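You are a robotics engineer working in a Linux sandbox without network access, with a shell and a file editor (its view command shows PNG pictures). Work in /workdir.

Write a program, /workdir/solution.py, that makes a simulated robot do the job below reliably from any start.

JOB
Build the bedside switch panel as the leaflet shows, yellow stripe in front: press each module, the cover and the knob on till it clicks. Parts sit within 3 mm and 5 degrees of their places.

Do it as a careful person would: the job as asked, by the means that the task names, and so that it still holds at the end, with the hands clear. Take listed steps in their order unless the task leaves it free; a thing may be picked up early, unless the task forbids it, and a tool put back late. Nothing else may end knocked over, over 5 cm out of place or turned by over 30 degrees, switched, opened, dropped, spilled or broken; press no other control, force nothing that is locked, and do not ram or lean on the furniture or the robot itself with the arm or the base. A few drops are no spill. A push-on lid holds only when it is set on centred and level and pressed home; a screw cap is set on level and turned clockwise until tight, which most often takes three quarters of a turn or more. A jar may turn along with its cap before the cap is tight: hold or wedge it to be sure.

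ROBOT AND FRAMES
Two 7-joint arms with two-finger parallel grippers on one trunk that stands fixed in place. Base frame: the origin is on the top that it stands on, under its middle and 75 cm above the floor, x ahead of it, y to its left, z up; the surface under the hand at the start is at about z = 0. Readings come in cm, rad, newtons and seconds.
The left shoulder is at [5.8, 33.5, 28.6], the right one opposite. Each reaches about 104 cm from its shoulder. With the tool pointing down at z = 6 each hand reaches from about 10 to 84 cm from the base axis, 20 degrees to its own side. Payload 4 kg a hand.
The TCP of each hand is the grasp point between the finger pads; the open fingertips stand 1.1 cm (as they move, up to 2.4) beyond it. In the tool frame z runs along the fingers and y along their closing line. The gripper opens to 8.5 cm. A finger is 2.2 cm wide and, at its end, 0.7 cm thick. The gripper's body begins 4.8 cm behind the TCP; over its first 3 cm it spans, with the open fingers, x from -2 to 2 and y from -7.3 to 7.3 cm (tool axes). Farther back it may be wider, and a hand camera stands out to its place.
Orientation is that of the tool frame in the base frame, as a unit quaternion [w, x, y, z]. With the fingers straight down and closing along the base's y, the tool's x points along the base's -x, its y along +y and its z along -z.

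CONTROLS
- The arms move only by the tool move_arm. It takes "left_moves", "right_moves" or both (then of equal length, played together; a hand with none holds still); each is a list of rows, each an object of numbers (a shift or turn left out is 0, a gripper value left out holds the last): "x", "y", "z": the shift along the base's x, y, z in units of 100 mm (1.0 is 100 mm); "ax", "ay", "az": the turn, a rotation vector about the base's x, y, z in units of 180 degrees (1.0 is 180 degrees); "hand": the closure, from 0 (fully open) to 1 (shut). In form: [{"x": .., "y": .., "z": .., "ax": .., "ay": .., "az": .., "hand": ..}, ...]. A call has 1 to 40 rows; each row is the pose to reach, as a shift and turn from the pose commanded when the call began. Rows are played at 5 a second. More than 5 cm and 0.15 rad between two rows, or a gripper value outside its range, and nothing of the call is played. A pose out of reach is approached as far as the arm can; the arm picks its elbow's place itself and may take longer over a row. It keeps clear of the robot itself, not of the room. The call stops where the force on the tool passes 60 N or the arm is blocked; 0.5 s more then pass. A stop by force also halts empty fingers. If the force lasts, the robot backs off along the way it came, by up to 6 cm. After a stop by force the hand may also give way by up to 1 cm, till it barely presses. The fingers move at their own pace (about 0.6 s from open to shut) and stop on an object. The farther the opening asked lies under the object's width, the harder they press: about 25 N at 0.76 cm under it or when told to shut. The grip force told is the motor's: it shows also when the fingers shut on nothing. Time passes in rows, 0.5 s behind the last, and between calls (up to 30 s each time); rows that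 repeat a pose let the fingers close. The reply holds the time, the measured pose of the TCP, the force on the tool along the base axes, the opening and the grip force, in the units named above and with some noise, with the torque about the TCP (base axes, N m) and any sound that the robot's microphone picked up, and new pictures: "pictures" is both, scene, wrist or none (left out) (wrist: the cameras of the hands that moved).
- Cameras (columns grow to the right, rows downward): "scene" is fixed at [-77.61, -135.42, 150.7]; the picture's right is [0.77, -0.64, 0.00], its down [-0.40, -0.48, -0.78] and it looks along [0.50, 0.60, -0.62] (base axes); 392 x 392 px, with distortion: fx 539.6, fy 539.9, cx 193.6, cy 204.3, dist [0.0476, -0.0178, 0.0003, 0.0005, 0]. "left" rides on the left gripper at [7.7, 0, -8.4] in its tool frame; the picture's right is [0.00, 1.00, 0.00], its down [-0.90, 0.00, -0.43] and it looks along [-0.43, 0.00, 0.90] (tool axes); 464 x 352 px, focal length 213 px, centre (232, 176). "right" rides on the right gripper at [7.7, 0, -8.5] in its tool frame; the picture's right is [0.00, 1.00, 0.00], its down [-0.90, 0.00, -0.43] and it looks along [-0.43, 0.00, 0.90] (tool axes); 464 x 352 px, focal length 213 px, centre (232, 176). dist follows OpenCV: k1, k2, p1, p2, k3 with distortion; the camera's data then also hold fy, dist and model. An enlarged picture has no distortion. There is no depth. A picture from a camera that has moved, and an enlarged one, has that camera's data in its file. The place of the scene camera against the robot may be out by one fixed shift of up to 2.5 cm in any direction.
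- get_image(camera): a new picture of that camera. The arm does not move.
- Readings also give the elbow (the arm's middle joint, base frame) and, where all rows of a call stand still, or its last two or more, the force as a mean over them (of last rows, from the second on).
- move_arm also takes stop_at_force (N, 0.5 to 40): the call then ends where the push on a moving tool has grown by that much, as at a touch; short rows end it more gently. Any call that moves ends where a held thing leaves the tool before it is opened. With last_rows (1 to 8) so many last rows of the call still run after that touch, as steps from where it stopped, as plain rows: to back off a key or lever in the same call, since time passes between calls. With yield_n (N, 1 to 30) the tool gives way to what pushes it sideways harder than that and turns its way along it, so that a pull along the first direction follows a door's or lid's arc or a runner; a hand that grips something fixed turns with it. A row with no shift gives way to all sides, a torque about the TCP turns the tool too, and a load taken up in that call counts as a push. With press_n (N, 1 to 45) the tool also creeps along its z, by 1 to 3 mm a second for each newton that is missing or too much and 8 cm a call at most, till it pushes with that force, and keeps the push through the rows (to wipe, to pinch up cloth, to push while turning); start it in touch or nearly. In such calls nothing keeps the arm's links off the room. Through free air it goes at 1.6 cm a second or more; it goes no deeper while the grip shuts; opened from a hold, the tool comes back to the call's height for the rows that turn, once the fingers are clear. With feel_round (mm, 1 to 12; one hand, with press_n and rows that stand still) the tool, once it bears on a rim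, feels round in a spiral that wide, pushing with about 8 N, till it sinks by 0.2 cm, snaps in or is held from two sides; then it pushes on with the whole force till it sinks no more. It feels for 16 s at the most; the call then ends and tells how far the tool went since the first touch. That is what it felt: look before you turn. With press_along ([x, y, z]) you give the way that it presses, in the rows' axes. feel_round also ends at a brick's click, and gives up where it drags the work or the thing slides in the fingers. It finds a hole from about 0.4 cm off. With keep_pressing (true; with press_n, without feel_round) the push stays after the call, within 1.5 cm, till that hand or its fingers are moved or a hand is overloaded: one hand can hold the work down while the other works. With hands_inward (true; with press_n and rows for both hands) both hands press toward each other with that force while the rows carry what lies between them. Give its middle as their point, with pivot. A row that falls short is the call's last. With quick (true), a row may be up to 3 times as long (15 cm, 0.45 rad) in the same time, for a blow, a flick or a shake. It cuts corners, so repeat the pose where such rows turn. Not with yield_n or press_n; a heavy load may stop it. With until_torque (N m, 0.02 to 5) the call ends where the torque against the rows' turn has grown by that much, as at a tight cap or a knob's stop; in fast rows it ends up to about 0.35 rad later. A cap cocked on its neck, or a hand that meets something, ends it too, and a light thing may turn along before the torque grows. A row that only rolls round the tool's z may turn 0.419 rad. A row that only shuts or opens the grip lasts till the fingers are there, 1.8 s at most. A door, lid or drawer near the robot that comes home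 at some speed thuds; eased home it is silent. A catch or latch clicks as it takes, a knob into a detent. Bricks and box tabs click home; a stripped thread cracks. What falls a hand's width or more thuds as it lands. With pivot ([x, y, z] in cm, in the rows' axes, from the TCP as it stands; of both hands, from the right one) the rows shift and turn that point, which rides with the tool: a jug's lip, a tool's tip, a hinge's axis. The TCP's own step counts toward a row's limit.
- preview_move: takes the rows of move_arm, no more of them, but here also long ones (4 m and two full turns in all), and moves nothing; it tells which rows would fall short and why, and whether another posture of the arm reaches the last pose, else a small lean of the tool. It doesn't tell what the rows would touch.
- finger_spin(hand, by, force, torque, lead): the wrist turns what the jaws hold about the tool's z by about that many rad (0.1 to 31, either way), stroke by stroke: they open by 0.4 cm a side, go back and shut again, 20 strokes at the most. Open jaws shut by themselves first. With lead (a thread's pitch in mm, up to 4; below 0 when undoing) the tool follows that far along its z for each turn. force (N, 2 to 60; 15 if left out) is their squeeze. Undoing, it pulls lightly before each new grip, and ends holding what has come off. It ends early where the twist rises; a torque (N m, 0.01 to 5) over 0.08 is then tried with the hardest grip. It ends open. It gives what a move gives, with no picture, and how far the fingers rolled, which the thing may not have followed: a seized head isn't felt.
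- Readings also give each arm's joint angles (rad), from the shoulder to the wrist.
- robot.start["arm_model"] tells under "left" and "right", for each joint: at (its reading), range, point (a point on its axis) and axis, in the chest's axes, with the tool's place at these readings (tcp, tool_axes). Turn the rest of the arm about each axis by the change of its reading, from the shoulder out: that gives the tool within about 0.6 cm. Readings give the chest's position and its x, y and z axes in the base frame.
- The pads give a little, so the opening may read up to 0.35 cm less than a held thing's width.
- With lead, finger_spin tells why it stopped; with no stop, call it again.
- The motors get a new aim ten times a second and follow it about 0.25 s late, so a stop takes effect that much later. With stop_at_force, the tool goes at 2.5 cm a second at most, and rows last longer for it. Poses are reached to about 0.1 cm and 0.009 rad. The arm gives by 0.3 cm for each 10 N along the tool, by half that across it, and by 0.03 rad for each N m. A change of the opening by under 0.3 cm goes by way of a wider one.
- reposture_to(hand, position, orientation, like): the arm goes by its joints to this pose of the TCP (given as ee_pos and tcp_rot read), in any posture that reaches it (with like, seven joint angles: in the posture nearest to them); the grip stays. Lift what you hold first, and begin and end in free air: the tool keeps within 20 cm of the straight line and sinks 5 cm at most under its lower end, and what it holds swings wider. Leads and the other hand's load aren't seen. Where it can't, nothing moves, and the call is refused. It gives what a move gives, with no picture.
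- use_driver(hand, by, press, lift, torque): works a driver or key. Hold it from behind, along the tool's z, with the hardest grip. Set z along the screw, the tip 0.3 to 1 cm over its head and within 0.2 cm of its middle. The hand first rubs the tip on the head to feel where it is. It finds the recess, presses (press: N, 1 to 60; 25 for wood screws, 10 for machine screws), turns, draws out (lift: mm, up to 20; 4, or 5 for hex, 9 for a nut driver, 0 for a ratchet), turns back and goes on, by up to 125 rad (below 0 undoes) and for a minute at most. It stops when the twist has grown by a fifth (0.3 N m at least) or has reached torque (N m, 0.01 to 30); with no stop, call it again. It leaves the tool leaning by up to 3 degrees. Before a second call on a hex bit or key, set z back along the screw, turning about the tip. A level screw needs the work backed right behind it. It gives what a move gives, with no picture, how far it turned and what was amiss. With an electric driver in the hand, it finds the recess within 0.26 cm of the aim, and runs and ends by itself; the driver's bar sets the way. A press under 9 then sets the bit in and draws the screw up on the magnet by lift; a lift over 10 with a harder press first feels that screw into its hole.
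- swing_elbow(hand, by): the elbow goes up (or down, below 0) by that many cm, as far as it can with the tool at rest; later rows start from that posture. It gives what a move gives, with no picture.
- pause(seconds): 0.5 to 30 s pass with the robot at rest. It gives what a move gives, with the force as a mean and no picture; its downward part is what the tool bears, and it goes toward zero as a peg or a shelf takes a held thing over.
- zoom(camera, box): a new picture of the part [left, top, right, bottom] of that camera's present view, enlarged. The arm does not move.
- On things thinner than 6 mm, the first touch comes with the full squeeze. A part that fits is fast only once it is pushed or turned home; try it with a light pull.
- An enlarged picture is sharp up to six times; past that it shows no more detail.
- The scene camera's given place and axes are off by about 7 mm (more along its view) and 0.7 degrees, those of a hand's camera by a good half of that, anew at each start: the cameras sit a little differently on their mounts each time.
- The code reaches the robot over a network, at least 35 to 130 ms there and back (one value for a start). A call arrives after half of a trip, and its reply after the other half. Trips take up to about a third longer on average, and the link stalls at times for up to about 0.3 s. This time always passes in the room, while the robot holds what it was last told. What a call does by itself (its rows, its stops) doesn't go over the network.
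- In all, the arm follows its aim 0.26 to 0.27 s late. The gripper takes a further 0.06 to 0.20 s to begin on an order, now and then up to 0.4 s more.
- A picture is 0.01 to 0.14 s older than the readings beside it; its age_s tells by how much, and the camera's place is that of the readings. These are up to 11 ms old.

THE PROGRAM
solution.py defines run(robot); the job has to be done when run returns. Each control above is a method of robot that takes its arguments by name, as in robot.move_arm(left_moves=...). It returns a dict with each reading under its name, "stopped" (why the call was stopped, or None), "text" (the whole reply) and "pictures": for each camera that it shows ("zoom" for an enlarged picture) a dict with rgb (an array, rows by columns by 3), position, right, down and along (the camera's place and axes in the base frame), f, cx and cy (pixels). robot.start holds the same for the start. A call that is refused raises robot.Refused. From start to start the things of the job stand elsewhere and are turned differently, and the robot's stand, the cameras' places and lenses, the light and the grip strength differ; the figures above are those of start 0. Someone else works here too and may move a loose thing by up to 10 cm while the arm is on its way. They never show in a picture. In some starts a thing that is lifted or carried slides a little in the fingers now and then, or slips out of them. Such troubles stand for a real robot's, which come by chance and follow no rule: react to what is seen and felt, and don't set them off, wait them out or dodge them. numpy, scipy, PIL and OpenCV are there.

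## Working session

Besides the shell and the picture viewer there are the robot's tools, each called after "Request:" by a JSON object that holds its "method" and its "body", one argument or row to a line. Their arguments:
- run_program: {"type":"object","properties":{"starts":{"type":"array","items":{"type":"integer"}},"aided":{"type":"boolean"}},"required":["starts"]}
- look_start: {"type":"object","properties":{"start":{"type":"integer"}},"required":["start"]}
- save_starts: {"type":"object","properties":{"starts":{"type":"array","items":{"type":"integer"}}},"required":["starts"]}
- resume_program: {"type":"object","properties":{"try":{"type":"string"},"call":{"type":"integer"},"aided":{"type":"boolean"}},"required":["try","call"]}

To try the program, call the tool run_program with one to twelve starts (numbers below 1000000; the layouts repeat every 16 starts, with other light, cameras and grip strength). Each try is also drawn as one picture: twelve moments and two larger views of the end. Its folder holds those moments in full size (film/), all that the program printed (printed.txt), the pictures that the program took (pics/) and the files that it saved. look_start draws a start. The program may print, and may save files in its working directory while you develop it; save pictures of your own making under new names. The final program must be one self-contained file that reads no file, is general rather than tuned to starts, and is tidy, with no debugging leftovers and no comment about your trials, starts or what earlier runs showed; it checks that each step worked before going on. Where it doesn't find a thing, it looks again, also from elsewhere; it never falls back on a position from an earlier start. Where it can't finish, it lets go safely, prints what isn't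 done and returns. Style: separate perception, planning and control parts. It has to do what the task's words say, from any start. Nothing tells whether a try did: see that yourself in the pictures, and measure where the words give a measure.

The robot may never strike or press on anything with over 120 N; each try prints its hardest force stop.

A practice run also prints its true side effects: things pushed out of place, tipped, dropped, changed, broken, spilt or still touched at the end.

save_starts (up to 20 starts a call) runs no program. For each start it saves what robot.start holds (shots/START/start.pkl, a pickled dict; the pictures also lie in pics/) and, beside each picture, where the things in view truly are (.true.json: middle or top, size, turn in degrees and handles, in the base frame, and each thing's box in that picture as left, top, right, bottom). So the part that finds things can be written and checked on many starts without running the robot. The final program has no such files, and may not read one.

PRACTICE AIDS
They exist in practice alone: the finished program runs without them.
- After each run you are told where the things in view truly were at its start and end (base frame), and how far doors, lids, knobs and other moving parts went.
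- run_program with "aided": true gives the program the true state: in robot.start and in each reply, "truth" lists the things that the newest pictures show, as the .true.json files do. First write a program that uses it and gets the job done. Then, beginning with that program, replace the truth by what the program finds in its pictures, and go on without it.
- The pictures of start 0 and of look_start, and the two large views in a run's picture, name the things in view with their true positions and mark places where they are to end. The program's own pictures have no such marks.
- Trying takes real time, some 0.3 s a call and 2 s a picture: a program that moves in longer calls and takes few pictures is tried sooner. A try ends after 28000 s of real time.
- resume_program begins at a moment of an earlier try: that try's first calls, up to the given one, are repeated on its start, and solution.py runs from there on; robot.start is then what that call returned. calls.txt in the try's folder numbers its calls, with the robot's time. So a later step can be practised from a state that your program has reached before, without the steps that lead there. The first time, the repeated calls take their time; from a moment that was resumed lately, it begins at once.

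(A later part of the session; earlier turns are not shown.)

```bash
cd /workdir; cat src/10_geometry.py src/20_kit.py
```

```text
"""Builds the bedside switch panel as its leaflet shows, with the yellow stripe in front.

Lengths are in cm, forces in N, and poses are 4 x 4 matrices in the robot's base frame.
The parts of this file: geometry, the kit, perception, planning, control, the job.
"""
import contextlib
import functools
import itertools
import math
from dataclasses import dataclass, replace

import cv2
import numpy as np
from numpy.linalg import inv, norm
from scipy.spatial.transform import Rotation

# ======================================================================================
# Geometry
# ======================================================================================

X, Y, Z = np.eye(3)


def pose(position=(0, 0, 0), axes=np.eye(3)):
    T = np.eye(4)
    T[:3, :3], T[:3, 3] = axes, position
    return T


def shift(x=0.0, y=0.0, z=0.0):
    return pose((x, y, z))


def twist(motion):
    """The pose of a shift (first three numbers) and a rotation vector (last three)."""
    return pose(motion[:3], cv2.Rodrigues(np.array(motion[3:], float))[0])


def turn(axis, degrees):
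    return twist(np.r_[0, 0, 0, axis * math.radians(degrees)])


def apply(T, points):
    return np.asarray(points, float) @ T[:3, :3].T + T[:3, 3]


def rotation_between(A, B):
    return Rotation.from_matrix(B[:3, :3] @ A[:3, :3].T).as_rotvec()


def distance(A, B):
    return norm(A[:3, 3] - B[:3, 3])


def angle(A, B):
    return math.degrees(math.acos(np.clip(((A[:3, :3] * B[:3, :3]).sum() - 1) / 2, -1, 1)))


def heading(T):
    return math.degrees(math.atan2(T[1, 0], T[0, 0]))


def tilt(T):
    return math.degrees(math.acos(max(-1.0, min(T[2, 2], 1.0))))


def wrap(degrees):
    return (degrees + 180) % 360 - 180


def line(A, B, step=3.0):
    """Poses from A (left out) straight to B, in steps that the arm can follow."""
    spin, way = rotation_between(A, B), B[:3, 3] - A[:3, 3]
    count = max(1, math.ceil(max(norm(way) / step, norm(spin) / 0.12)))
    return [pose(A[:3, 3] + s * way, Rotation.from_rotvec(s * spin).as_matrix() @ A[:3, :3])
            for s in np.arange(1, count + 1) / count]


def box(centre, size, rounding=0.0):
    """A solid: its centre, its half sizes and a skin of that radius round it."""
    return np.r_[centre, np.array(size) / 2, rounding]


def box_corners(solids):
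    signs = np.array(list(itertools.product((-1, 1), repeat=3)))
    return (solids[:, None, :3] + signs * solids[:, None, 3:6]).reshape(-1, 3)


def box_distance(points, solids):
    """Distance of each point from the nearest solid, below zero inside it."""
    x, y, z = abs(points.T[:, :, None] - solids.T[:3, None]) - solids.T[3:6, None]
    outside = np.sqrt(np.maximum(x, 0) ** 2 + np.maximum(y, 0) ** 2 + np.maximum(z, 0) ** 2)
    return (outside + np.minimum(np.maximum(np.maximum(x, y), z), 0) - solids[:, 6]).min(1)


def behind(eye, points, solids):
    """Tells for each point whether a solid hides it from the eye."""
    ray = (points - eye)[:, None]
    ray = np.where(abs(ray) < 1e-9, 1e-9, ray)
    half = solids[:, 3:6] - 0.02
    low, high = (solids[:, :3] - half - eye) / ray, (solids[:, :3] + half - eye) / ray
    enter, leave = np.minimum(low, high).max(2), np.maximum(low, high).min(2)
    return ((enter < leave) & (enter < 1) & (leave > 0)).any(1)


DOWN = turn(Y, 180)


# ======================================================================================
# The kit, the leaflet's steps and the gripper
# ======================================================================================
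# A part's own axes start under its middle: x runs along the row of modules from left to
# right, y away from the yellow stripe, z up.

GRID_TOP, BOX_TOP, BOARD_TOP, RAIL_TOP = 3.5, 3.05, 0.8, 1.6
PLATE_BOTTOM, PLATE_TOP, SHAFT_TOP = 2.2, 3.3, 4.3
SLOTS = (-6.75, -3.375, -1.125, 1.125, 3.375, 6.75)
RIB_SPAN = 4.77         # over the outer faces of the two ribs next to the middle one

# The step in log(red, green, blue) from the surroundings into a marking.
PLAIN = (0.0, 0.0, 0.0)
DARK = (-1.0, -1.0, -1.0)
BRIGHT = (0.7, 0.7, 0.7)
AMBER = (-0.08, -0.38, -1.2)
WHITE_ON_RED = (0.15, 1.3, 1.4)


class Shape:
    """The edges that a camera sees of a part, and the solids that the part fills.

    Each edge point has a direction, the normals of the two faces that meet there, the way out of
    the part or marking, the colour step expected there, the marking's depth and the edge's radius.
    """

    def __init__(self, spacing, is_round=False):
        self.spacing, self.is_round = spacing, is_round
        self.edges = np.zeros((0, 20))
        self.solids = np.zeros((0, 7))

    points = property(lambda self: self.edges[:, 0:3])
    along = property(lambda self: self.edges[:, 3:6])
    faces = property(lambda self: (self.edges[:, 6:9], self.edges[:, 9:12]))
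    out = property(lambda self: self.edges[:, 12:15])
    ink = property(lambda self: self.edges[:, 15:18])
    depth = property(lambda self: self.edges[:, 18:19])
    radius = property(lambda self: self.edges[:, 19:20])
    marked = property(lambda self: self.depth[:, 0] > 0)
    corners = property(lambda self: box_corners(self.solids))

    def solid(self, centre, size):
        self.solids = np.vstack([self.solids, box(centre, size)])

    def edge(self, points, along, face_a, face_b, out, ink, depth=0.0, radius=0.0):
        rows = [np.r_[point, along, face_a, face_b, out, ink, depth, radius] for point in points]
        self.edges = np.vstack([self.edges] + rows)

    def straight(self, middle, along, length, *sides):
        spots = np.linspace(-length / 2, length / 2, max(2, round(length / self.spacing) + 1))
        self.edge(middle + spots[:, None] * along, along, *sides)

    def block(self, centre, size, ink=PLAIN, corner=0.25, radius=0.0, hole=False, levels=(-1, 1), posts=False):
        """The level edges of a block or of a hole through one, and its upright ones."""
        centre, half = np.array(centre, float), np.array(size) / 2
        for (along, across), side, level in itertools.product(((X, Y), (Y, X)), (-1, 1), levels):
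            wall = (-side if hole else side) * across
            self.straight(centre + half * (side * across + level * Z), along,
                          2 * (half @ along - corner), wall, level * Z, wall + level * Z, ink, 0.0, radius)
        for a, b in itertools.product((-X, X), (-Y, Y)) if posts else ():
            self.straight(centre + half * (a + b), Z, 2 * (half[2] - corner), a, b, a + b, ink, 0.0, radius)

    def patch(self, centre, size, ink):
        half = np.r_[size, 0] / 2
        for (along, across), side in itertools.product(((X, Y), (Y, X)), (-1, 1)):
            self.straight(centre + half * side * across, along, 2 * (half @ along - 0.12),
                          Z, -Z, side * across, ink, 0.22)

    def dot(self, centre, radius, ink):
        for out in ring(8):
            self.edge([centre + radius * out], np.cross(Z, out), Z, -Z, out, ink, min(radius, 0.22))

    def rim(self, height, radius, level):
        for out in ring(36):
            self.edge([height * Z + radius * out], np.cross(Z, out), out, level * Z, out + level * Z, PLAIN)

    def showing(self, T, eye):
        """Indices of the edge points that the eye sees of the shape at T, and how clear each should be.

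        The light comes from above. So the outline of a face that looks upward is clear, and so is
        its crease with a side, unless both are dark; any other outline is often lost in shadow.
        """
        eye = apply(inv(T), eye)
        first, second = (((eye - self.points) * normal).sum(1) > 0 for normal in self.faces)
        first_lit, second_lit = (np.maximum(normal @ T[2, :3], 0) for normal in self.faces)
        crease = first & second & (abs(first_lit - second_lit) > 0.5) & (self.ink[:, 0] >= 0)
        chosen = np.flatnonzero((first != second) | crease)
        chosen = chosen[~behind(eye, self.points[chosen], self.solids)]
        lit = np.maximum(first * first_lit, second * second_lit) > 0.5
        return chosen, np.select([crease, lit], [0.6, 1.0], 0.3)[chosen]

    def facing(self, chosen, eye):
        """Tells for the chosen points whether the eye looks at the top or bottom there steeply enough to read it."""
        sight = eye - self.points[chosen]
        return abs(sight[:, 2]) > 0.4 * norm(sight, axis=1)

    def contour(self, chosen, eye):
        """The chosen edge points where the eye sees them: on a rounded edge that is further in."""
        points, (first, second) = self.points[chosen], (normal[chosen] for normal in self.faces)
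        sight = eye - points
        shares = [abs((sight * normal).sum(1, keepdims=True)) for normal in (second, first)]
        crease = (sight * first).sum(1, keepdims=True) * (sight * second).sum(1, keepdims=True) > 0
        outward = np.where(crease, first + second, shares[0] * first + shares[1] * second)
        return points + self.radius[chosen] * (outward / (norm(outward, axis=1, keepdims=True) + 1e-9) - first - second)

    def add(self, other, T, above=0.0):
        """Takes in another shape that stands at T, square to this one, and its edges above that height."""
        edges, solids = other.edges.copy(), other.solids
        edges[:, :15] = (edges[:, :15].reshape(-1, 3) @ T[:3, :3].T).reshape(-1, 15)
        edges[:, :3] += T[:3, 3]
        solids = np.c_[apply(T, solids[:, :3]), solids[:, 3:6] @ abs(T[:3, :3]).T, solids[:, 6]]
        self.edges, self.solids = np.vstack([self.edges, edges[edges[:, 2] > above]]), np.vstack([self.solids, solids])
        return self


def ring(count):
    angles = np.arange(count) * 2 * math.pi / count
    return np.c_[np.cos(angles), np.sin(angles), np.zeros(count)]


@dataclass(eq=False)
class Kind:
    name: str
    shape: Shape
    size: tuple             # of the piece that is seen from above and gripped; its top's height
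    thickness: float = 0.0  # of that piece
    twins: tuple = (0,)     # the turns that leave the part as it is
    redness: tuple = (-0.4, 0.5)    # the range of log(red / blue) on its top
    level: float = BOARD_TOP        # the height at which it lies ready


@dataclass(eq=False)
class Thing:
    kind: Kind
    pose: np.ndarray
    score: float = 1.0      # how clearly it was seen

    @property
    def corners(self):
        return apply(self.pose, self.kind.shape.corners)

    @property
    def centre(self):
        return apply(self.pose, self.kind.size[2] / 2 * Z)

    def distance(self, points):
        return box_distance(apply(inv(self.pose), points), self.kind.shape.solids)

    def overlaps(self, other):
        """Tells whether the two cover each other, seen from above."""
        outlines = [cv2.convexHull(thing.corners[:, :2].astype(np.float32)) for thing in (self, other)]
        return cv2.intersectConvexConvex(*outlines)[0] > 0.3 * min(cv2.contourArea(outline) for outline in outlines)


def make_frame():
    shape = Shape(0.45)
    grid_middle, grid_height = (GRID_TOP + BOX_TOP) / 2, GRID_TOP - BOX_TOP
    shape.block((0, 0, BOX_TOP / 2), (24.35, 9.35, BOX_TOP), BRIGHT, 0.9, levels=(1,))
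    shape.block((0, 0, grid_middle), (21.2, 5.8, grid_height), DARK, 0.45)
    for slot in SLOTS:
        width = 4.22 if abs(slot) > 5 else 1.98
        shape.block((slot, 0, grid_middle), (width, 3.9, grid_height), DARK, 0.35, hole=True)
    shape.patch((0, -4.05, BOX_TOP), (12.0, 0.8), AMBER)
    for side in (-1, 1):
        shape.solid((0, side * 2.425, grid_middle), (21.2, 0.95, grid_height))
        shape.solid((side * 9.73, 0, grid_middle), (1.74, 5.8, grid_height))
        shape.solid((0, side * 3.55, 1.5), (24.35, 2.25, 3.0))
        shape.solid((side * 10.9, 0, 1.5), (2.55, 9.35, 3.0))
    return Kind("frame", shape, (21.2, 5.8, GRID_TOP), grid_height, level=0.0)


def make_module(name, width, **traits):
    shape = Shape(0.25)
    plate = (0, 0, (PLATE_BOTTOM + PLATE_TOP) / 2), (width, 4.48, PLATE_TOP - PLATE_BOTTOM)
    body = (0, 0, PLATE_BOTTOM / 2), (width - 0.3, 3.81, PLATE_BOTTOM)
    shape.block(*plate, radius=0.11, posts=True)
    shape.block(*body, corner=0.4, radius=0.25, levels=(-1,), posts=True)
    shape.solid(*plate)
    shape.solid(*body)
    return Kind(name, shape, (width, 4.48, PLATE_TOP), PLATE_TOP - PLATE_BOTTOM, **traits)


def make_fan():
    kind = make_module("fan module", 4.44)
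    for k in range(5):
        spot = apply(turn(Z, 190 - 50 * k), (1.8, 0, PLATE_TOP))
        kind.shape.dot(spot, 0.072 + 0.03 * k, DARK)
    kind.shape.solid((0, 0, (PLATE_TOP + SHAFT_TOP) / 2), (0.66, 0.66, SHAFT_TOP - PLATE_TOP))
    return kind


def make_switch(name, window, **colour):
    kind = make_module(name, 2.19, **colour)
    kind.shape.patch((0, -1.35, 3.39), (1.0, 0.5), window)
    kind.shape.solid((0, 0.95, 3.4), (1.8, 1.9, 0.4))
    return kind


def make_charger():
    kind = make_module("charger module", 2.19, twins=(0, 180))
    for side in (-1, 1):
        kind.shape.patch((0, side * 0.9, PLATE_TOP), (1.3, 0.6), DARK)
    return kind


def make_socket():
    kind = make_module("three pin module", 4.44)
    for x, y, radius in ((0, 1.22, 0.39), (-0.95, -0.98, 0.29), (0.95, -0.98, 0.29)):
        kind.shape.dot(np.array([x, y, PLATE_TOP]), radius, DARK)
    return kind


def make_cover():
    shape = Shape(0.45)
    (length, width, height), (inner_length, inner_width) = (21.6, 5.9, 1.0), (18.2, 4.55)
    shape.block((0, 0, height / 2), (length, width, height), corner=0.5)
    shape.block((0, 0, height / 2), (inner_length, inner_width, height), corner=0.4, hole=True)
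    for side in (-1, 1):
        shape.solid((0, side * (width + inner_width) / 4, height / 2), (length, (width - inner_width) / 2, height))
        shape.solid((side * (length + inner_length) / 4, 0, height / 2), ((length - inner_length) / 2, width, height))
    return Kind("cover", shape, (length, width, height), height, (0, 180), (0.05, 1.2), RAIL_TOP)


def make_knob():
    shape = Shape(0.25, is_round=True)
    shape.rim(1.6, 1.22, 1)
    shape.rim(0.0, 1.28, -1)
    shape.dot(np.zeros(3), 0.33, DARK)
    for out in ring(24):
        shape.straight(1.28 * out + 0.8 * Z, Z, 1.1, apply(turn(Z, -7.5), out), apply(turn(Z, 7.5), out), out, PLAIN)
    shape.solid((0, 0, 0.8), (1.7, 1.7, 1.6))
    shape.solid((0, 0, 0.8), (2.35, 0.6, 1.6))
    shape.solid((0, 0, 0.8), (0.6, 2.35, 1.6))
    return Kind("knob", shape, (2.6, 2.6, 1.6), 1.6, tuple(range(0, 360, 30)))


FRAME, COVER, KNOB = make_frame(), make_cover(), make_knob()
FAN, CHARGER, SOCKET = make_fan(), make_charger(), make_socket()
LIGHT = make_switch("light module", AMBER)
PRIVACY = make_switch("privacy module", WHITE_ON_RED, redness=(0.6, 4.0))
END_OVER_END = shift(z=KNOB.size[2]) @ turn(X, 180)


@dataclass(eq=False)
class Step:
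    kind: Kind
    home: np.ndarray        # the part's pose in the frame's axes
    entry: float            # how far above its home it meets what guides it
    gap: float = 0.0        # the opening with which the fingertips press it


MODULE_HOME = GRID_TOP - PLATE_BOTTOM
LEAFLET = [Step(kind, shift(slot, 0, MODULE_HOME), PLATE_BOTTOM, 2.0 if kind is FAN else 0.0)
           for kind, slot in zip((FAN, LIGHT, LIGHT, PRIVACY, CHARGER, SOCKET), SLOTS)]
LEAFLET += [Step(COVER, shift(0, 0, GRID_TOP), PLATE_TOP - PLATE_BOTTOM, 5.0),
            Step(KNOB, shift(SLOTS[0], 0, MODULE_HOME + PLATE_TOP), SHAFT_TOP - PLATE_TOP)]
FRONT = -90.0       # the heading of the frame's axes when its stripe faces the robot


def panel(steps):
    """The frame with the parts of these steps on it."""
    shape = Shape(FRAME.shape.spacing).add(FRAME.shape, np.eye(4))
    for step in steps:
        shape.add(step.kind.shape, step.home, GRID_TOP + 0.1)
    return replace(FRAME, shape=shape)


FULL_GAP, FINGER_WIDTH, FINGER_END = 8.5, 2.2, 0.75


def fingertip(gap):
    """How far the fingertips stand beyond the TCP; they swing on links of 5.7 cm."""
    return math.sqrt(5.7 ** 2 - (gap / 2 - 0.6) ** 2) - 3.28


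def hand_solids(gap):
    """What of the fingers and the palm may hide things from the hand's camera, in the tool's axes."""
    tip = fingertip(gap)
    fingers = [box((0, side * out, tip - back), size) for side in (-1, 1)
               for out, back, size in ((gap / 2 + 0.7, 2.0, (2.6, 1.7, 4.3)), (0.42 * gap + 2.1, 6.0, (4.0, 4.2, 4.4)))]
    return np.array(fingers + [box((0, 0, -6.2), (4.2, 8.0, 3.0))])


@functools.lru_cache
def hand_balls(gap):
    """The hand, its camera and the wrist as balls (x, y, z, radius) in the tool's axes."""
    tip, half = fingertip(gap), FINGER_WIDTH / 2
    balls = [(0, 0, -8.5, 4.0)] + [(0, 0, z, 4.7) for z in (-14, -20, -26, -31)]
    for side in (-1, 1):
        balls += [(x, side * (gap / 2 + y), tip - z, 0.0) for x in np.linspace(-half, half, 5)
                  for y in (0, FINGER_END) for z in (0, 0.9, 1.8, 3.0)]
        balls += [(0, side * (gap / 2 + 1.2), tip - 5.0, 1.6), (0, side * max(4.35, 0.2 * gap + 3.3), -6.3, 2.1),
                  (7.7, side * 2.1, -9.7, 2.5)]
    return np.array(balls)
```

```bash
cd /workdir; cat src/30_perception.py
```

```text
# ======================================================================================
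# Perception
# ======================================================================================

SEARCH_AREA = np.array([(4.0, -62.0), (48.0, 62.0)])
# The likeness that is worth a closer look; and the one that settles it, in a known place and anywhere.
LIKELY, SURE, CLEAR = 0.5, 0.62, 0.72
# How far (cm, rad) a fit may move a part along and about its axes.
ON_A_LEVEL = (2, 2, 0, 0, 0, 0.5)
ANY_HEIGHT = (2, 2, 1, 0.01, 0.01, 0.5)
ANY_WAY = (1, 1, 1, 0.3, 0.3, 0.3)
SLIGHTLY = (0.1, 0.1, 0.1, 0, 0, 0)
IN_THE_PANEL = (0.05, 0.05, 0.5, 0.01, 0.01, 0.02)
FAST_IN_THE_HAND = (1, 0.1, 0, 0, 0, 0.02)
LOOSE_IN_THE_HAND = (1, 0.1, 0.5, 0.005, 0.2, 0.02)


def camera_pose(picture):
    axes = np.array([picture["right"], picture["down"], picture["along"]]).T
    return pose(picture["position"], Rotation.from_matrix(axes).as_matrix())


class View:
    """A picture from a hand's camera, with the pose and the opening of that hand."""

    def __init__(self, picture, tool, gap, correction):
        self.given, self.correction = camera_pose(picture), correction
        self.focal, self.centre = picture["f"], np.array([picture["cx"], picture["cy"]])
        self.image = cv2.GaussianBlur(picture["rgb"].astype(np.float32), (0, 0), 0.7)
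        self.tool, self.gap = tool, gap

    @property
    def camera(self):
        return self.given @ self.correction

    @property
    def eye(self):
        return self.camera[:3, 3]

    def project(self, points):
        seen = apply(inv(self.camera), points)
        return self.centre + self.focal * seen[..., :2] / np.maximum(seen[..., 2:], 0.1)

    def scale(self, point):
        """Pixels to the centimetre at the point."""
        return self.focal / max(apply(inv(self.camera), point)[2], 1.0)

    def contains(self, pixels):
        return ((pixels > 3) & (pixels < np.array(self.image.shape[1::-1]) - 3)).all(-1)

    def shows(self, thing):
        return self.contains(self.project(thing.corners)).all()

    def sample(self, pixels):
        where = (pixels - 0.5).astype(np.float32).reshape(len(pixels), -1, 2)
        colours = cv2.remap(self.image, where, None, cv2.INTER_LINEAR, borderMode=cv2.BORDER_REPLICATE)
        return colours.reshape(pixels.shape[:-1] + (3,))

    def from_above(self, height, density, area=SEARCH_AREA):
        """An area at that height redrawn as a plan: its places, their log colours and which are in good view."""
        xs, ys = (np.arange(low, high, 1 / density) for low, high in area.T)
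        places = np.dstack(np.broadcast_arrays(xs[None, :], ys[:, None], height))
        pixels = self.project(places)
        steep = self.eye[2] - height > 0.42 * norm(places - self.eye, axis=2)
        return places, np.log(self.sample(pixels) + 10), self.contains(pixels) & steep

    def unhidden(self, points, things):
        """Tells for each point whether it is in the picture, and not behind a finger or one of the things."""
        clear = self.contains(self.project(points))
        for solids, T in [(hand_solids(self.gap), self.tool)] + [(t.kind.shape.solids, t.pose) for t in things]:
            clear &= ~behind(apply(inv(T), self.eye), apply(inv(T), points), solids)
        return clear


# ---- fitting a shape to the edges in pictures ----------------------------------------

@dataclass(eq=False)
class Match:
    """Where a view shows the chosen edge points of a shape."""
    view: View
    chosen: np.ndarray
    points: np.ndarray
    worth: np.ndarray
    pixels: np.ndarray
    normal: np.ndarray
    strength: np.ndarray

    def misses(self, T):
        return ((self.view.project(apply(T, self.points)) - self.pixels) * self.normal).sum(1)


def visible_edges(view, shape, T, others):
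    chosen, worth = shape.showing(T, view.eye)
    clear = view.unhidden(apply(T, shape.points[chosen]), others)
    return chosen[clear], worth[clear]


def match_edges(view, shape, T, reach, others):
    """Looks across each visible edge, within reach (cm), for the step in colour."""
    chosen, worth = visible_edges(view, shape, T, others)
    points = shape.contour(chosen, apply(inv(T), view.eye))
    if not len(chosen):
        return Match(view, chosen, points, worth, np.zeros((0, 2)), np.zeros((0, 2)), worth)
    pixels = view.project(apply(T, points))
    along = view.project(apply(T, points + 0.01 * shape.along[chosen])) - pixels
    along /= norm(along, axis=1, keepdims=True) + 1e-12
    outward = view.project(apply(T, points + 0.01 * shape.out[chosen])) - pixels
    normal = along[:, ::-1] * (-1, 1)
    normal *= np.where((outward * normal).sum(1, keepdims=True) < 0, -1, 1)

    span = max(2, round(reach * view.scale(T[:3, 3])))
    offsets = np.arange(-span - 2, span + 3.0)
    profile = view.sample(pixels[:, None, None] + offsets[:, None, None] * normal[:, None, None]
                          + np.array([[-1.0], [0.0], [1.0]]) * along[:, None, None]).mean(2)
    steps = profile[:, :-2] - profile[:, 2:]
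    size = norm(steps, axis=2)
    ink = shape.ink[chosen]
    right_way = (steps * ink[:, None]).sum(2) >= 0.4 * size * norm(ink, axis=1, keepdims=True)
    peaks = (size[:, 1:-1] >= size[:, :-2]) & (size[:, 1:-1] > size[:, 2:]) & right_way[:, 1:-1]
    score = peaks * np.sqrt(size[:, 1:-1]) * np.exp(-0.7 * (offsets[2:-2] / span) ** 2)
    rows, best = np.arange(len(chosen)), score.argmax(1)
    before, top, after = (size[rows, best + k] for k in range(3))
    offset = offsets[2 + best] + np.clip(0.5 * (before - after) / np.minimum(before - 2 * top + after, -1e-6), -0.5, 0.5)
    strength = np.clip((top - 4) / 14, 0, 1) * (score[rows, best] > 0)
    return Match(view, chosen, points, worth, pixels + offset[:, None] * normal, normal, strength)


def align_edges(views, shape, place, slack, reach, others=()):
    """Finds the numbers, each near zero by its slack, for which place(numbers) puts the shape on its edges."""
    slack = np.array(slack, float)
    numbers, free = np.zeros(len(slack)), np.eye(len(slack))[slack > 0]
    prior = 1 / slack[slack > 0] ** 2

    def misses(trial):
        T = place(trial)
        return np.concatenate([match.misses(T) for match in matches])

    for share in (1, 0.6, 0.3, 0.15, 0.1):
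        T = place(numbers)
        matches = [match_edges(view, shape, T, share * reach, others) for view in views]
        weight = np.concatenate([match.worth * match.strength for match in matches])
        tolerance = np.concatenate([np.full(len(match.chosen), max(0.7, 0.4 * share * reach * match.view.scale(T[:3, 3])))
                                    for match in matches])
        miss = misses(numbers)
        slope = np.stack([(misses(numbers + 1e-4 * unit) - miss) / 1e-4 for unit in free], 1)
        change = np.zeros(len(free))
        for _ in range(4):
            trust = weight / (1 + ((miss + slope @ change) / tolerance) ** 2) ** 2 / tolerance ** 2
            change = -np.linalg.solve(slope.T @ (trust[:, None] * slope) + np.diag(prior),
                                      slope.T @ (trust * miss) + prior * (free @ numbers))
        numbers = numbers + change @ free
    return place(numbers)


def fit(views, shape, T, slack, reach=0.4, others=(), pivot=None):
    """The pose near T at which the shape fits the views; slack counts along the pivot's axes."""
    pivot = T if pivot is None else pivot
    rest, slack = inv(pivot) @ T, slack[:5] + (0,) if shape.is_round else slack
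    return align_edges(views, shape, lambda motion: pivot @ twist(motion) @ rest, slack, reach, others)


def markings_seen(view, shape, T, others):
    """Tells for each point of the markings that face the camera whether the view shows its step in colour."""
    chosen, _ = visible_edges(view, shape, T, others)
    chosen = chosen[shape.marked[chosen] & shape.facing(chosen, apply(inv(T), view.eye))]
    if not len(chosen):
        return np.zeros(0, bool)
    points, margin = shape.points[chosen], max(0.18, 1.5 / view.scale(T[:3, 3]))
    inside, outside = (view.sample(view.project(apply(T, points + by * shape.out[chosen])))
                       for by in (-shape.depth[chosen], margin))
    step, ink = np.log((inside + 10) / (outside + 10)), shape.ink[chosen]
    agreement = (step * ink).sum(1) / norm(ink, axis=1)
    return (agreement > 0.84 * norm(step, axis=1)) & (agreement > 0.12 * norm(ink, axis=1))


def likeness(views, shape, T, others=()):
    """From 0 to 1: the share of the edges that is there; less if one direction lacks or the markings are wrong."""
    edges, marks = [], []
    for view in views:
        match, scale = match_edges(view, shape, T, 0.08, others), view.scale(T[:3, 3])
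        hit = (abs(match.misses(T)) < max(1.0, 0.05 * scale)) & (match.strength > 0.1)
        legible = shape.facing(match.chosen, apply(inv(T), view.eye)) & (shape.depth[match.chosen, 0] * scale > 2.5)
        worth = np.where(shape.marked[match.chosen], 1.5 * legible, match.worth)
        edges.append(np.c_[hit, worth, abs(shape.along[match.chosen, :2]) > 0.7])
        marks += list(markings_seen(view, shape, T, others))
        marks += list(~markings_seen(view, shape, T @ END_OVER_END, others)) if shape.is_round else []
    hit, worth, *directions = np.vstack(edges).T
    if worth.sum() < 12:
        return 0.0
    shares = [np.average(hit, weights=worth * group) + 0.2 for group in directions if worth @ group > 6]
    shares += [np.mean(marks) + 0.2] if len(marks) > 5 else []
    return min([np.average(hit, weights=worth)] + shares)


def right_colour(views, kind, T, others=()):
    """Tells whether the faces of the part's main piece have its colour, just inside their edges."""
    shape, colours = kind.shape, []
    main = (shape.points[:, 2] > kind.size[2] - kind.thickness - 0.01) & ~shape.marked
    for view in views:
        eye = apply(inv(T), view.eye)
        for face, other_face in (shape.faces, shape.faces[::-1]):
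            probes, sight = shape.points - 0.25 * other_face, eye - shape.points
            probes = probes[main & ((sight * face).sum(1) > 0.4 * norm(sight, axis=1))]
            probes = apply(T, probes[~behind(eye, probes, shape.solids)])
            probes = probes[view.unhidden(probes, others)]
            colours += list(view.sample(view.project(probes)) + 10) if len(probes) else []
    redness = [math.log(red / blue) for red, _, blue in colours]
    return not redness or kind.redness[0] < np.median(redness) < kind.redness[1]


# ---- finding parts -------------------------------------------------------------------

class EdgeMap:
    """How strongly edges of each direction show in a view, redrawn as a plan at some height."""

    BINS = 12

    def __init__(self, view, height, density, known=()):
        self.eye, self.height, self.density = view.eye, height, density
        places, _, valid = view.from_above(height, 1)
        seen = places[valid][:, :2] if valid.any() else SEARCH_AREA
        self.origin = seen.min(0) - 1
        _, colours, valid = view.from_above(height, 3 * density, np.array([self.origin, seen.max(0) + 1]))
        colours = cv2.GaussianBlur(colours, (0, 0), 1.2)
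        gx, gy = (cv2.Sobel(colours, cv2.CV_32F, *order, scale=3 / 8) for order in ((1, 0), (0, 1)))
        even, odd, power = (field.sum(2) for field in (gx * gx - gy * gy, 2 * gx * gy, gx * gx + gy * gy))
        gain = cv2.erode(valid.astype(np.uint8), np.ones((7, 7))) / (power + 0.16 ** 2)
        doubled = 2 * math.pi * np.arange(self.BINS) / self.BINS
        maps = [np.maximum(-even * math.cos(a) - odd * math.sin(a), 0) * gain for a in doubled]
        self.maps = np.array([cv2.dilate(m * m, np.ones((3, 3)))[::3, ::3] for m in maps], np.float32)
        for thing in known:
            shape = thing.kind.shape
            self.erase(*self.trace(shape, thing.pose, visible_edges(view, shape, thing.pose, known)[0]))
        self.maps = np.array([np.maximum(m, 0.7 * cv2.dilate(m, np.ones((3, 3)))) for m in self.maps])

    def cells(self, points):
        rays = points - self.eye
        return (self.eye[:2] + rays[..., :2] * (self.height - self.eye[2]) / rays[..., 2:] - self.origin) * self.density

    def bins(self, directions):
        return np.rint(np.arctan2(directions[:, 1], directions[:, 0]) / math.pi * self.BINS).astype(int) % self.BINS

    def trace(self, shape, T, chosen):
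        cells = self.cells(apply(T, shape.points[chosen]))
        return cells, self.bins(self.cells(apply(T, shape.points[chosen] + 0.01 * shape.along[chosen])) - cells)

    def index(self, cells, bins):
        columns, rows = np.moveaxis(np.clip(np.rint(cells).astype(int), 0, np.array(self.maps.shape[:0:-1]) - 1), -1, 0)
        return bins % self.BINS, rows, columns

    def erase(self, cells, bins):
        for dx, dy, dbin in itertools.product((-1, 0, 1), (-1, 0, 1), range(-2, 3)):
            self.maps[self.index(cells + (dx, dy), bins + dbin)] *= 0.5

    def support(self, shape, T, offsets):
        """How well the shape's edges are borne out at T, shifted by each of the offsets."""
        chosen, _ = shape.showing(T, self.eye)
        cells = self.cells(apply(T, shape.points[chosen]) + offsets[:, None])
        return self.maps[self.index(cells, self.trace(shape, T, chosen)[1])].mean(1)

    def peaks(self, points, along, yaws, count):
        """The best places and yaws for a flat figure of edge points: score, place, yaw."""
        pad = math.ceil(norm(points[:, :2], axis=1).max() * self.density) + 1
        maps, (_, rows, columns) = np.pad(self.maps, ((0, 0), (pad, pad), (pad, pad))), self.maps.shape
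        scores = np.zeros((len(yaws), rows, columns), np.float32)
        for score, yaw in zip(scores, yaws):
            cells = np.rint(apply(turn(Z, yaw), points)[:, :2] * self.density).astype(int) + pad
            for (column, row), k in zip(cells, self.bins(apply(turn(Z, yaw), along))):
                score += maps[k, row:row + rows, column:column + columns]
        best = scores.max(0) / len(points)
        tops = np.argwhere((best >= cv2.dilate(best, np.ones((5, 5)))) & (best > 0.15))
        tops = sorted(tops, key=lambda top: -best[tuple(top)])[:count]
        return [(best[row, column], np.r_[self.origin + np.array([column, row]) / self.density, self.height],
                 yaws[scores[:, row, column].argmax()]) for row, column in tops]


def search_steps(kind):
    """Cells to the centimetre and the step in yaw that suit a part's size."""
    return (3, 3.0) if kind.size[0] > 10 else (6, 10.0)


def look_alikes(kind):
    """No turn, and the turns that leave the part's outline as it is, but not its markings."""
    if kind is KNOB:
        return [np.eye(4), END_OVER_END]
    return [turn(Z, yaw) for yaw in ((0, 90, 180, 270) if abs(kind.size[0] - kind.size[1]) < 0.2 else (0, 180))
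            if yaw == 0 or kind.shape.marked.any() and yaw not in kind.twins]


def clearest(things):
    """The things that overlap no clearer one, the clearest first."""
    kept = []
    for thing in sorted(things, key=lambda thing: -thing.score):
        if not any(thing.overlaps(other) for other in kept):
            kept.append(thing)
    return kept


def find_upright(view, kind, boards=(), others=()):
    """The parts of a kind that stand upright on a board or on the table, the clearest first."""
    def refit(T, reach):
        poses = [fit([view], shape, T @ alike, ANY_HEIGHT if kind is COVER else ON_A_LEVEL, reach, others)
                 for alike in look_alikes(kind)]
        return [Thing(kind, T, likeness([view], shape, T, others)) for T in poses
                if view.contains(view.project(T[:3, 3])) and right_colour([view], kind, T, others)]

    shape, top, (density, yaw_step) = kind.shape, kind.size[2], search_steps(kind)
    chosen, _ = shape.showing(np.eye(4), 1e3 * Z)
    chosen = chosen[abs(shape.points[chosen, 2] - top) < 0.5]
    edges, found = EdgeMap(view, kind.level + top, density), []
    yaws = [FRONT] if shape.is_round else FRONT + np.arange(-180 / len(kind.twins), 180 / len(kind.twins), yaw_step)
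    for _, place, yaw in edges.peaks(shape.points[chosen], shape.along[chosen], yaws, 8):
        if all(board.distance([np.r_[place[:2], BOARD_TOP / 2]])[0] > 0 for board in boards):
            ray = view.eye - place
            place = place - kind.level * ray / ray[2]
        for reach in (0.45, 0.25):
            found += refit(pose(place - top * Z) @ turn(Z, yaw), reach)
    # An unclear fit may have taken a neighbouring edge for the right one.
    for thing, offset in itertools.product(clearest(found), 0.4 * ring(4)):
        if 0.45 < thing.score < 0.85:
            found += refit(thing.pose @ pose(offset), 0.25)
    return clearest([thing for thing in found if thing.score > LIKELY])


def track_frame(views, frame, others=()):
    """The frame where it fits the views best: at its old pose, a slot or so along, or as far as it may have been moved."""
    def refit(T):
        T = fit(views, frame.kind.shape, T, ON_A_LEVEL, others=others)
        return Thing(frame.kind, T, likeness(views, frame.kind.shape, T, others))

    options = [refit(frame.pose @ shift(x)) for x in (0, -2.25, 2.25)]
    if max(option.score for option in options) < 0.75:
        options += [refit(thing.pose) for thing in find_upright(views[0], frame.kind, others=others)
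                    if distance(thing.pose, frame.pose) < 14]
    return max(options, key=lambda option: option.score + 0.03 * (option is options[0]))


def tumbles(kind):
    """Tilts of a part about 20 degrees apart; with yaws they cover the ways it can lie."""
    for degrees in range(0, {COVER: 55, KNOB: 91}.get(kind, 181), 18):
        count = 1 if kind is KNOB else max(1, round(4.4 * math.sin(math.radians(degrees))) * 2)
        for way in np.arange(count) * 180 / count:
            yield turn(X, degrees) @ turn(Z, way) @ shift(z=-kind.size[2] / 2)


def resting(kind, T, offsets, supports, play):
    """Tells for each offset from T whether the part would lie on the table or a support there, not in it or in the air."""
    points = (apply(T, kind.shape.points[::3]) + offsets[:, None]).reshape(-1, 3)
    gaps = np.min([points[:, 2]] + [thing.distance(points) for thing in supports], 0).reshape(len(offsets), -1).min(1)
    return (gaps > -0.38) & (gaps < play + kind.level - BOARD_TOP)


def guess_fallen(views, kind, known, boards):
    """Rough poses of parts that lie in any way, each with how well the edges bear it out."""
    shape, (density, yaw_step) = kind.shape, search_steps(kind)
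    maps = [EdgeMap(view, 2.5, density, known) for view in views]
    for lie in tumbles(kind):
        chosen, _ = shape.showing(lie, 1e3 * Z)
        chosen = chosen[~shape.marked[chosen] & (abs(shape.along[chosen] @ lie[2, :3]) < 0.9)]
        figure = apply(lie, shape.points[chosen]), shape.along[chosen] @ lie[:3, :3].T
        for _, place, yaw in maps[0].peaks(*figure, np.arange(0, 360, yaw_step), 6):
            ray = maps[0].eye - place
            slant = np.zeros(3) if kind is COVER else np.cross(Z, ray / norm(ray))
            T = pose(place) @ twist(np.r_[0, 0, 0, slant]) @ turn(Z, yaw) @ lie
            offsets = (np.arange(-0.3, 6.5, 0.2) - apply(T, shape.points)[:, 2].min())[:, None] * ray / ray[2]
            support = np.mean([edges.support(shape, T, offsets) for edges in maps], 0)
            support *= resting(kind, T, offsets, known + boards, 0.5)
            T = pose(offsets[support.argmax()]) @ T
            if support.any() and right_colour(views, kind, T, known):
                yield support.max(), T


def measure_fallen(views, kind, T, known, boards):
    """The parts that fit the views near T and rest on something; each view may be slightly out."""
    def scores(T):
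        poses = [fit([view], shape, T, SLIGHTLY, 0.15, known) for view in views]
        return [np.mean([likeness([view], shape, own @ alike, known) for view, own in zip(views, poses)])
                for alike in look_alikes(kind)]

    shape, found = kind.shape, []
    for reach in (0.5, 0.25):
        T = fit(views, shape, T, ANY_WAY, reach, known, T @ shift(z=kind.size[2] / 2))
        if resting(kind, T, np.zeros((1, 3)), known + boards, 0.4)[0] and right_colour(views, kind, T, known):
            found += [Thing(kind, T @ alike, score) for alike, score in zip(look_alikes(kind), scores(T))]
    return found


def find_fallen(views, kind, known, boards):
    """Parts of a kind that lie in any way among the known things, from views from several places; the clearest first."""
    guesses = sorted(guess_fallen(views, kind, known, boards), key=lambda guess: -guess[0])
    return clearest([thing for _, T in guesses[:24] for thing in measure_fallen(views, kind, T, known, boards)])


def find_caught_cover(views, frame):
    """The cover where it has caught on the modules, with a side or an end on top of them; the clearest first."""
    guesses = [frame.pose @ shift(x, y, MODULE_HOME + PLATE_TOP) @ turn(X, -13 * np.sign(y)) @ shift(z=-0.5)
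               for x, y in itertools.product((0, -0.6, 0.6, -1.2, 1.2), (0, -0.4, 0.4, -1.0, 1.0))]
    return clearest([thing for T in guesses for thing in measure_fallen(views, COVER, T, [frame], []) if thing.score > CLEAR])


def find_boards(views):
    """The blue boards on which the parts lie ready."""
    density, mask = 3, 0
    for view in views:
        places, colours, valid = view.from_above(BOARD_TOP, density)
        blueness = colours[..., 2] - colours[..., 0]
        mask = mask | (valid & (blueness > np.percentile(blueness[valid], 97) - 0.25)).astype(np.uint8)
    mask = cv2.morphologyEx(mask, cv2.MORPH_OPEN, np.ones((2, 2)))
    count, labels = cv2.connectedComponents(cv2.dilate(mask, np.ones((3 * density, 3 * density))))
    boards = []
    for label in range(1, count):
        points = places[(labels == label) & (mask > 0)][:, :2].astype(np.float32)
        if len(points) > 90 * density ** 2:
            (x, y), size, yaw = cv2.minAreaRect(points)
            shape = Shape(1)
            shape.solid((0, 0, BOARD_TOP / 2), (*size, BOARD_TOP))
            boards.append(Thing(Kind("board", shape, (*size, BOARD_TOP)), shift(x, y) @ turn(Z, yaw)))
    return boards


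def calibrate(views, frame_pose):
    """The error of a camera's mount and the frame's pose, from views of the frame from several sides."""
    def place(numbers):
        for view in views:
            view.correction = known @ twist(numbers[:6])
        return frame_pose @ twist(numbers[6:])

    for reach in (1.2, 0.4):
        known = views[0].correction
        frame_pose = align_edges(views, FRAME.shape, place, (0.3,) * 3 + (0.006,) * 3 + ON_A_LEVEL, reach)
    return views[0].correction, frame_pose


def measure_held(views, held):
    """The part in the fingers as it is seen: as it was held, unless it has clearly slid or tipped."""
    def in_view(T):
        return 1 + sum(visible_edges(view, shape, T, ())[1].sum() for view in views)

    shape, pivot = held.kind.shape, views[0].tool @ shift(z=fingertip(views[0].gap) - 0.4)
    slides = [(x, 0, 0, FAST_IN_THE_HAND) for x in (0, -0.3, 0.3)]
    slides += itertools.product((0, -0.6, 0.6), (0, 0.5), (0, -14, 14, -28, 28), [LOOSE_IN_THE_HAND])
    best, best_merit, expected = None, -math.inf, in_view(held.pose)
    for x, z, degrees, slack in slides:
        T = fit(views, shape, pivot @ shift(x, 0, z) @ turn(Y, degrees) @ inv(pivot) @ held.pose, slack, 0.3, pivot=pivot)
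        seen = Thing(held.kind, T, likeness(views, shape, T))
        merit = (seen.score * min(1.0, in_view(T) / expected + 0.2) + 0.06 * (slack is FAST_IN_THE_HAND)
                 - 0.1 * norm(seen.corners - held.corners, axis=1).max())
        if merit > best_merit:
            best, best_merit = seen, merit
        if best_merit > 0.85:
            break
    return best


def measure_placed(views, step, frame):
    """The part of a step as it is seen in its place on the frame, at home or standing higher."""
    poses = [fit(views, step.kind.shape, frame.pose @ shift(z=lift) @ step.home, IN_THE_PANEL, 0.25, [frame])
             for lift in np.arange(0, step.entry + 0.1, 0.45)]
    return clearest([Thing(step.kind, T, likeness(views, step.kind.shape, T, [frame])) for T in poses])[0]
```

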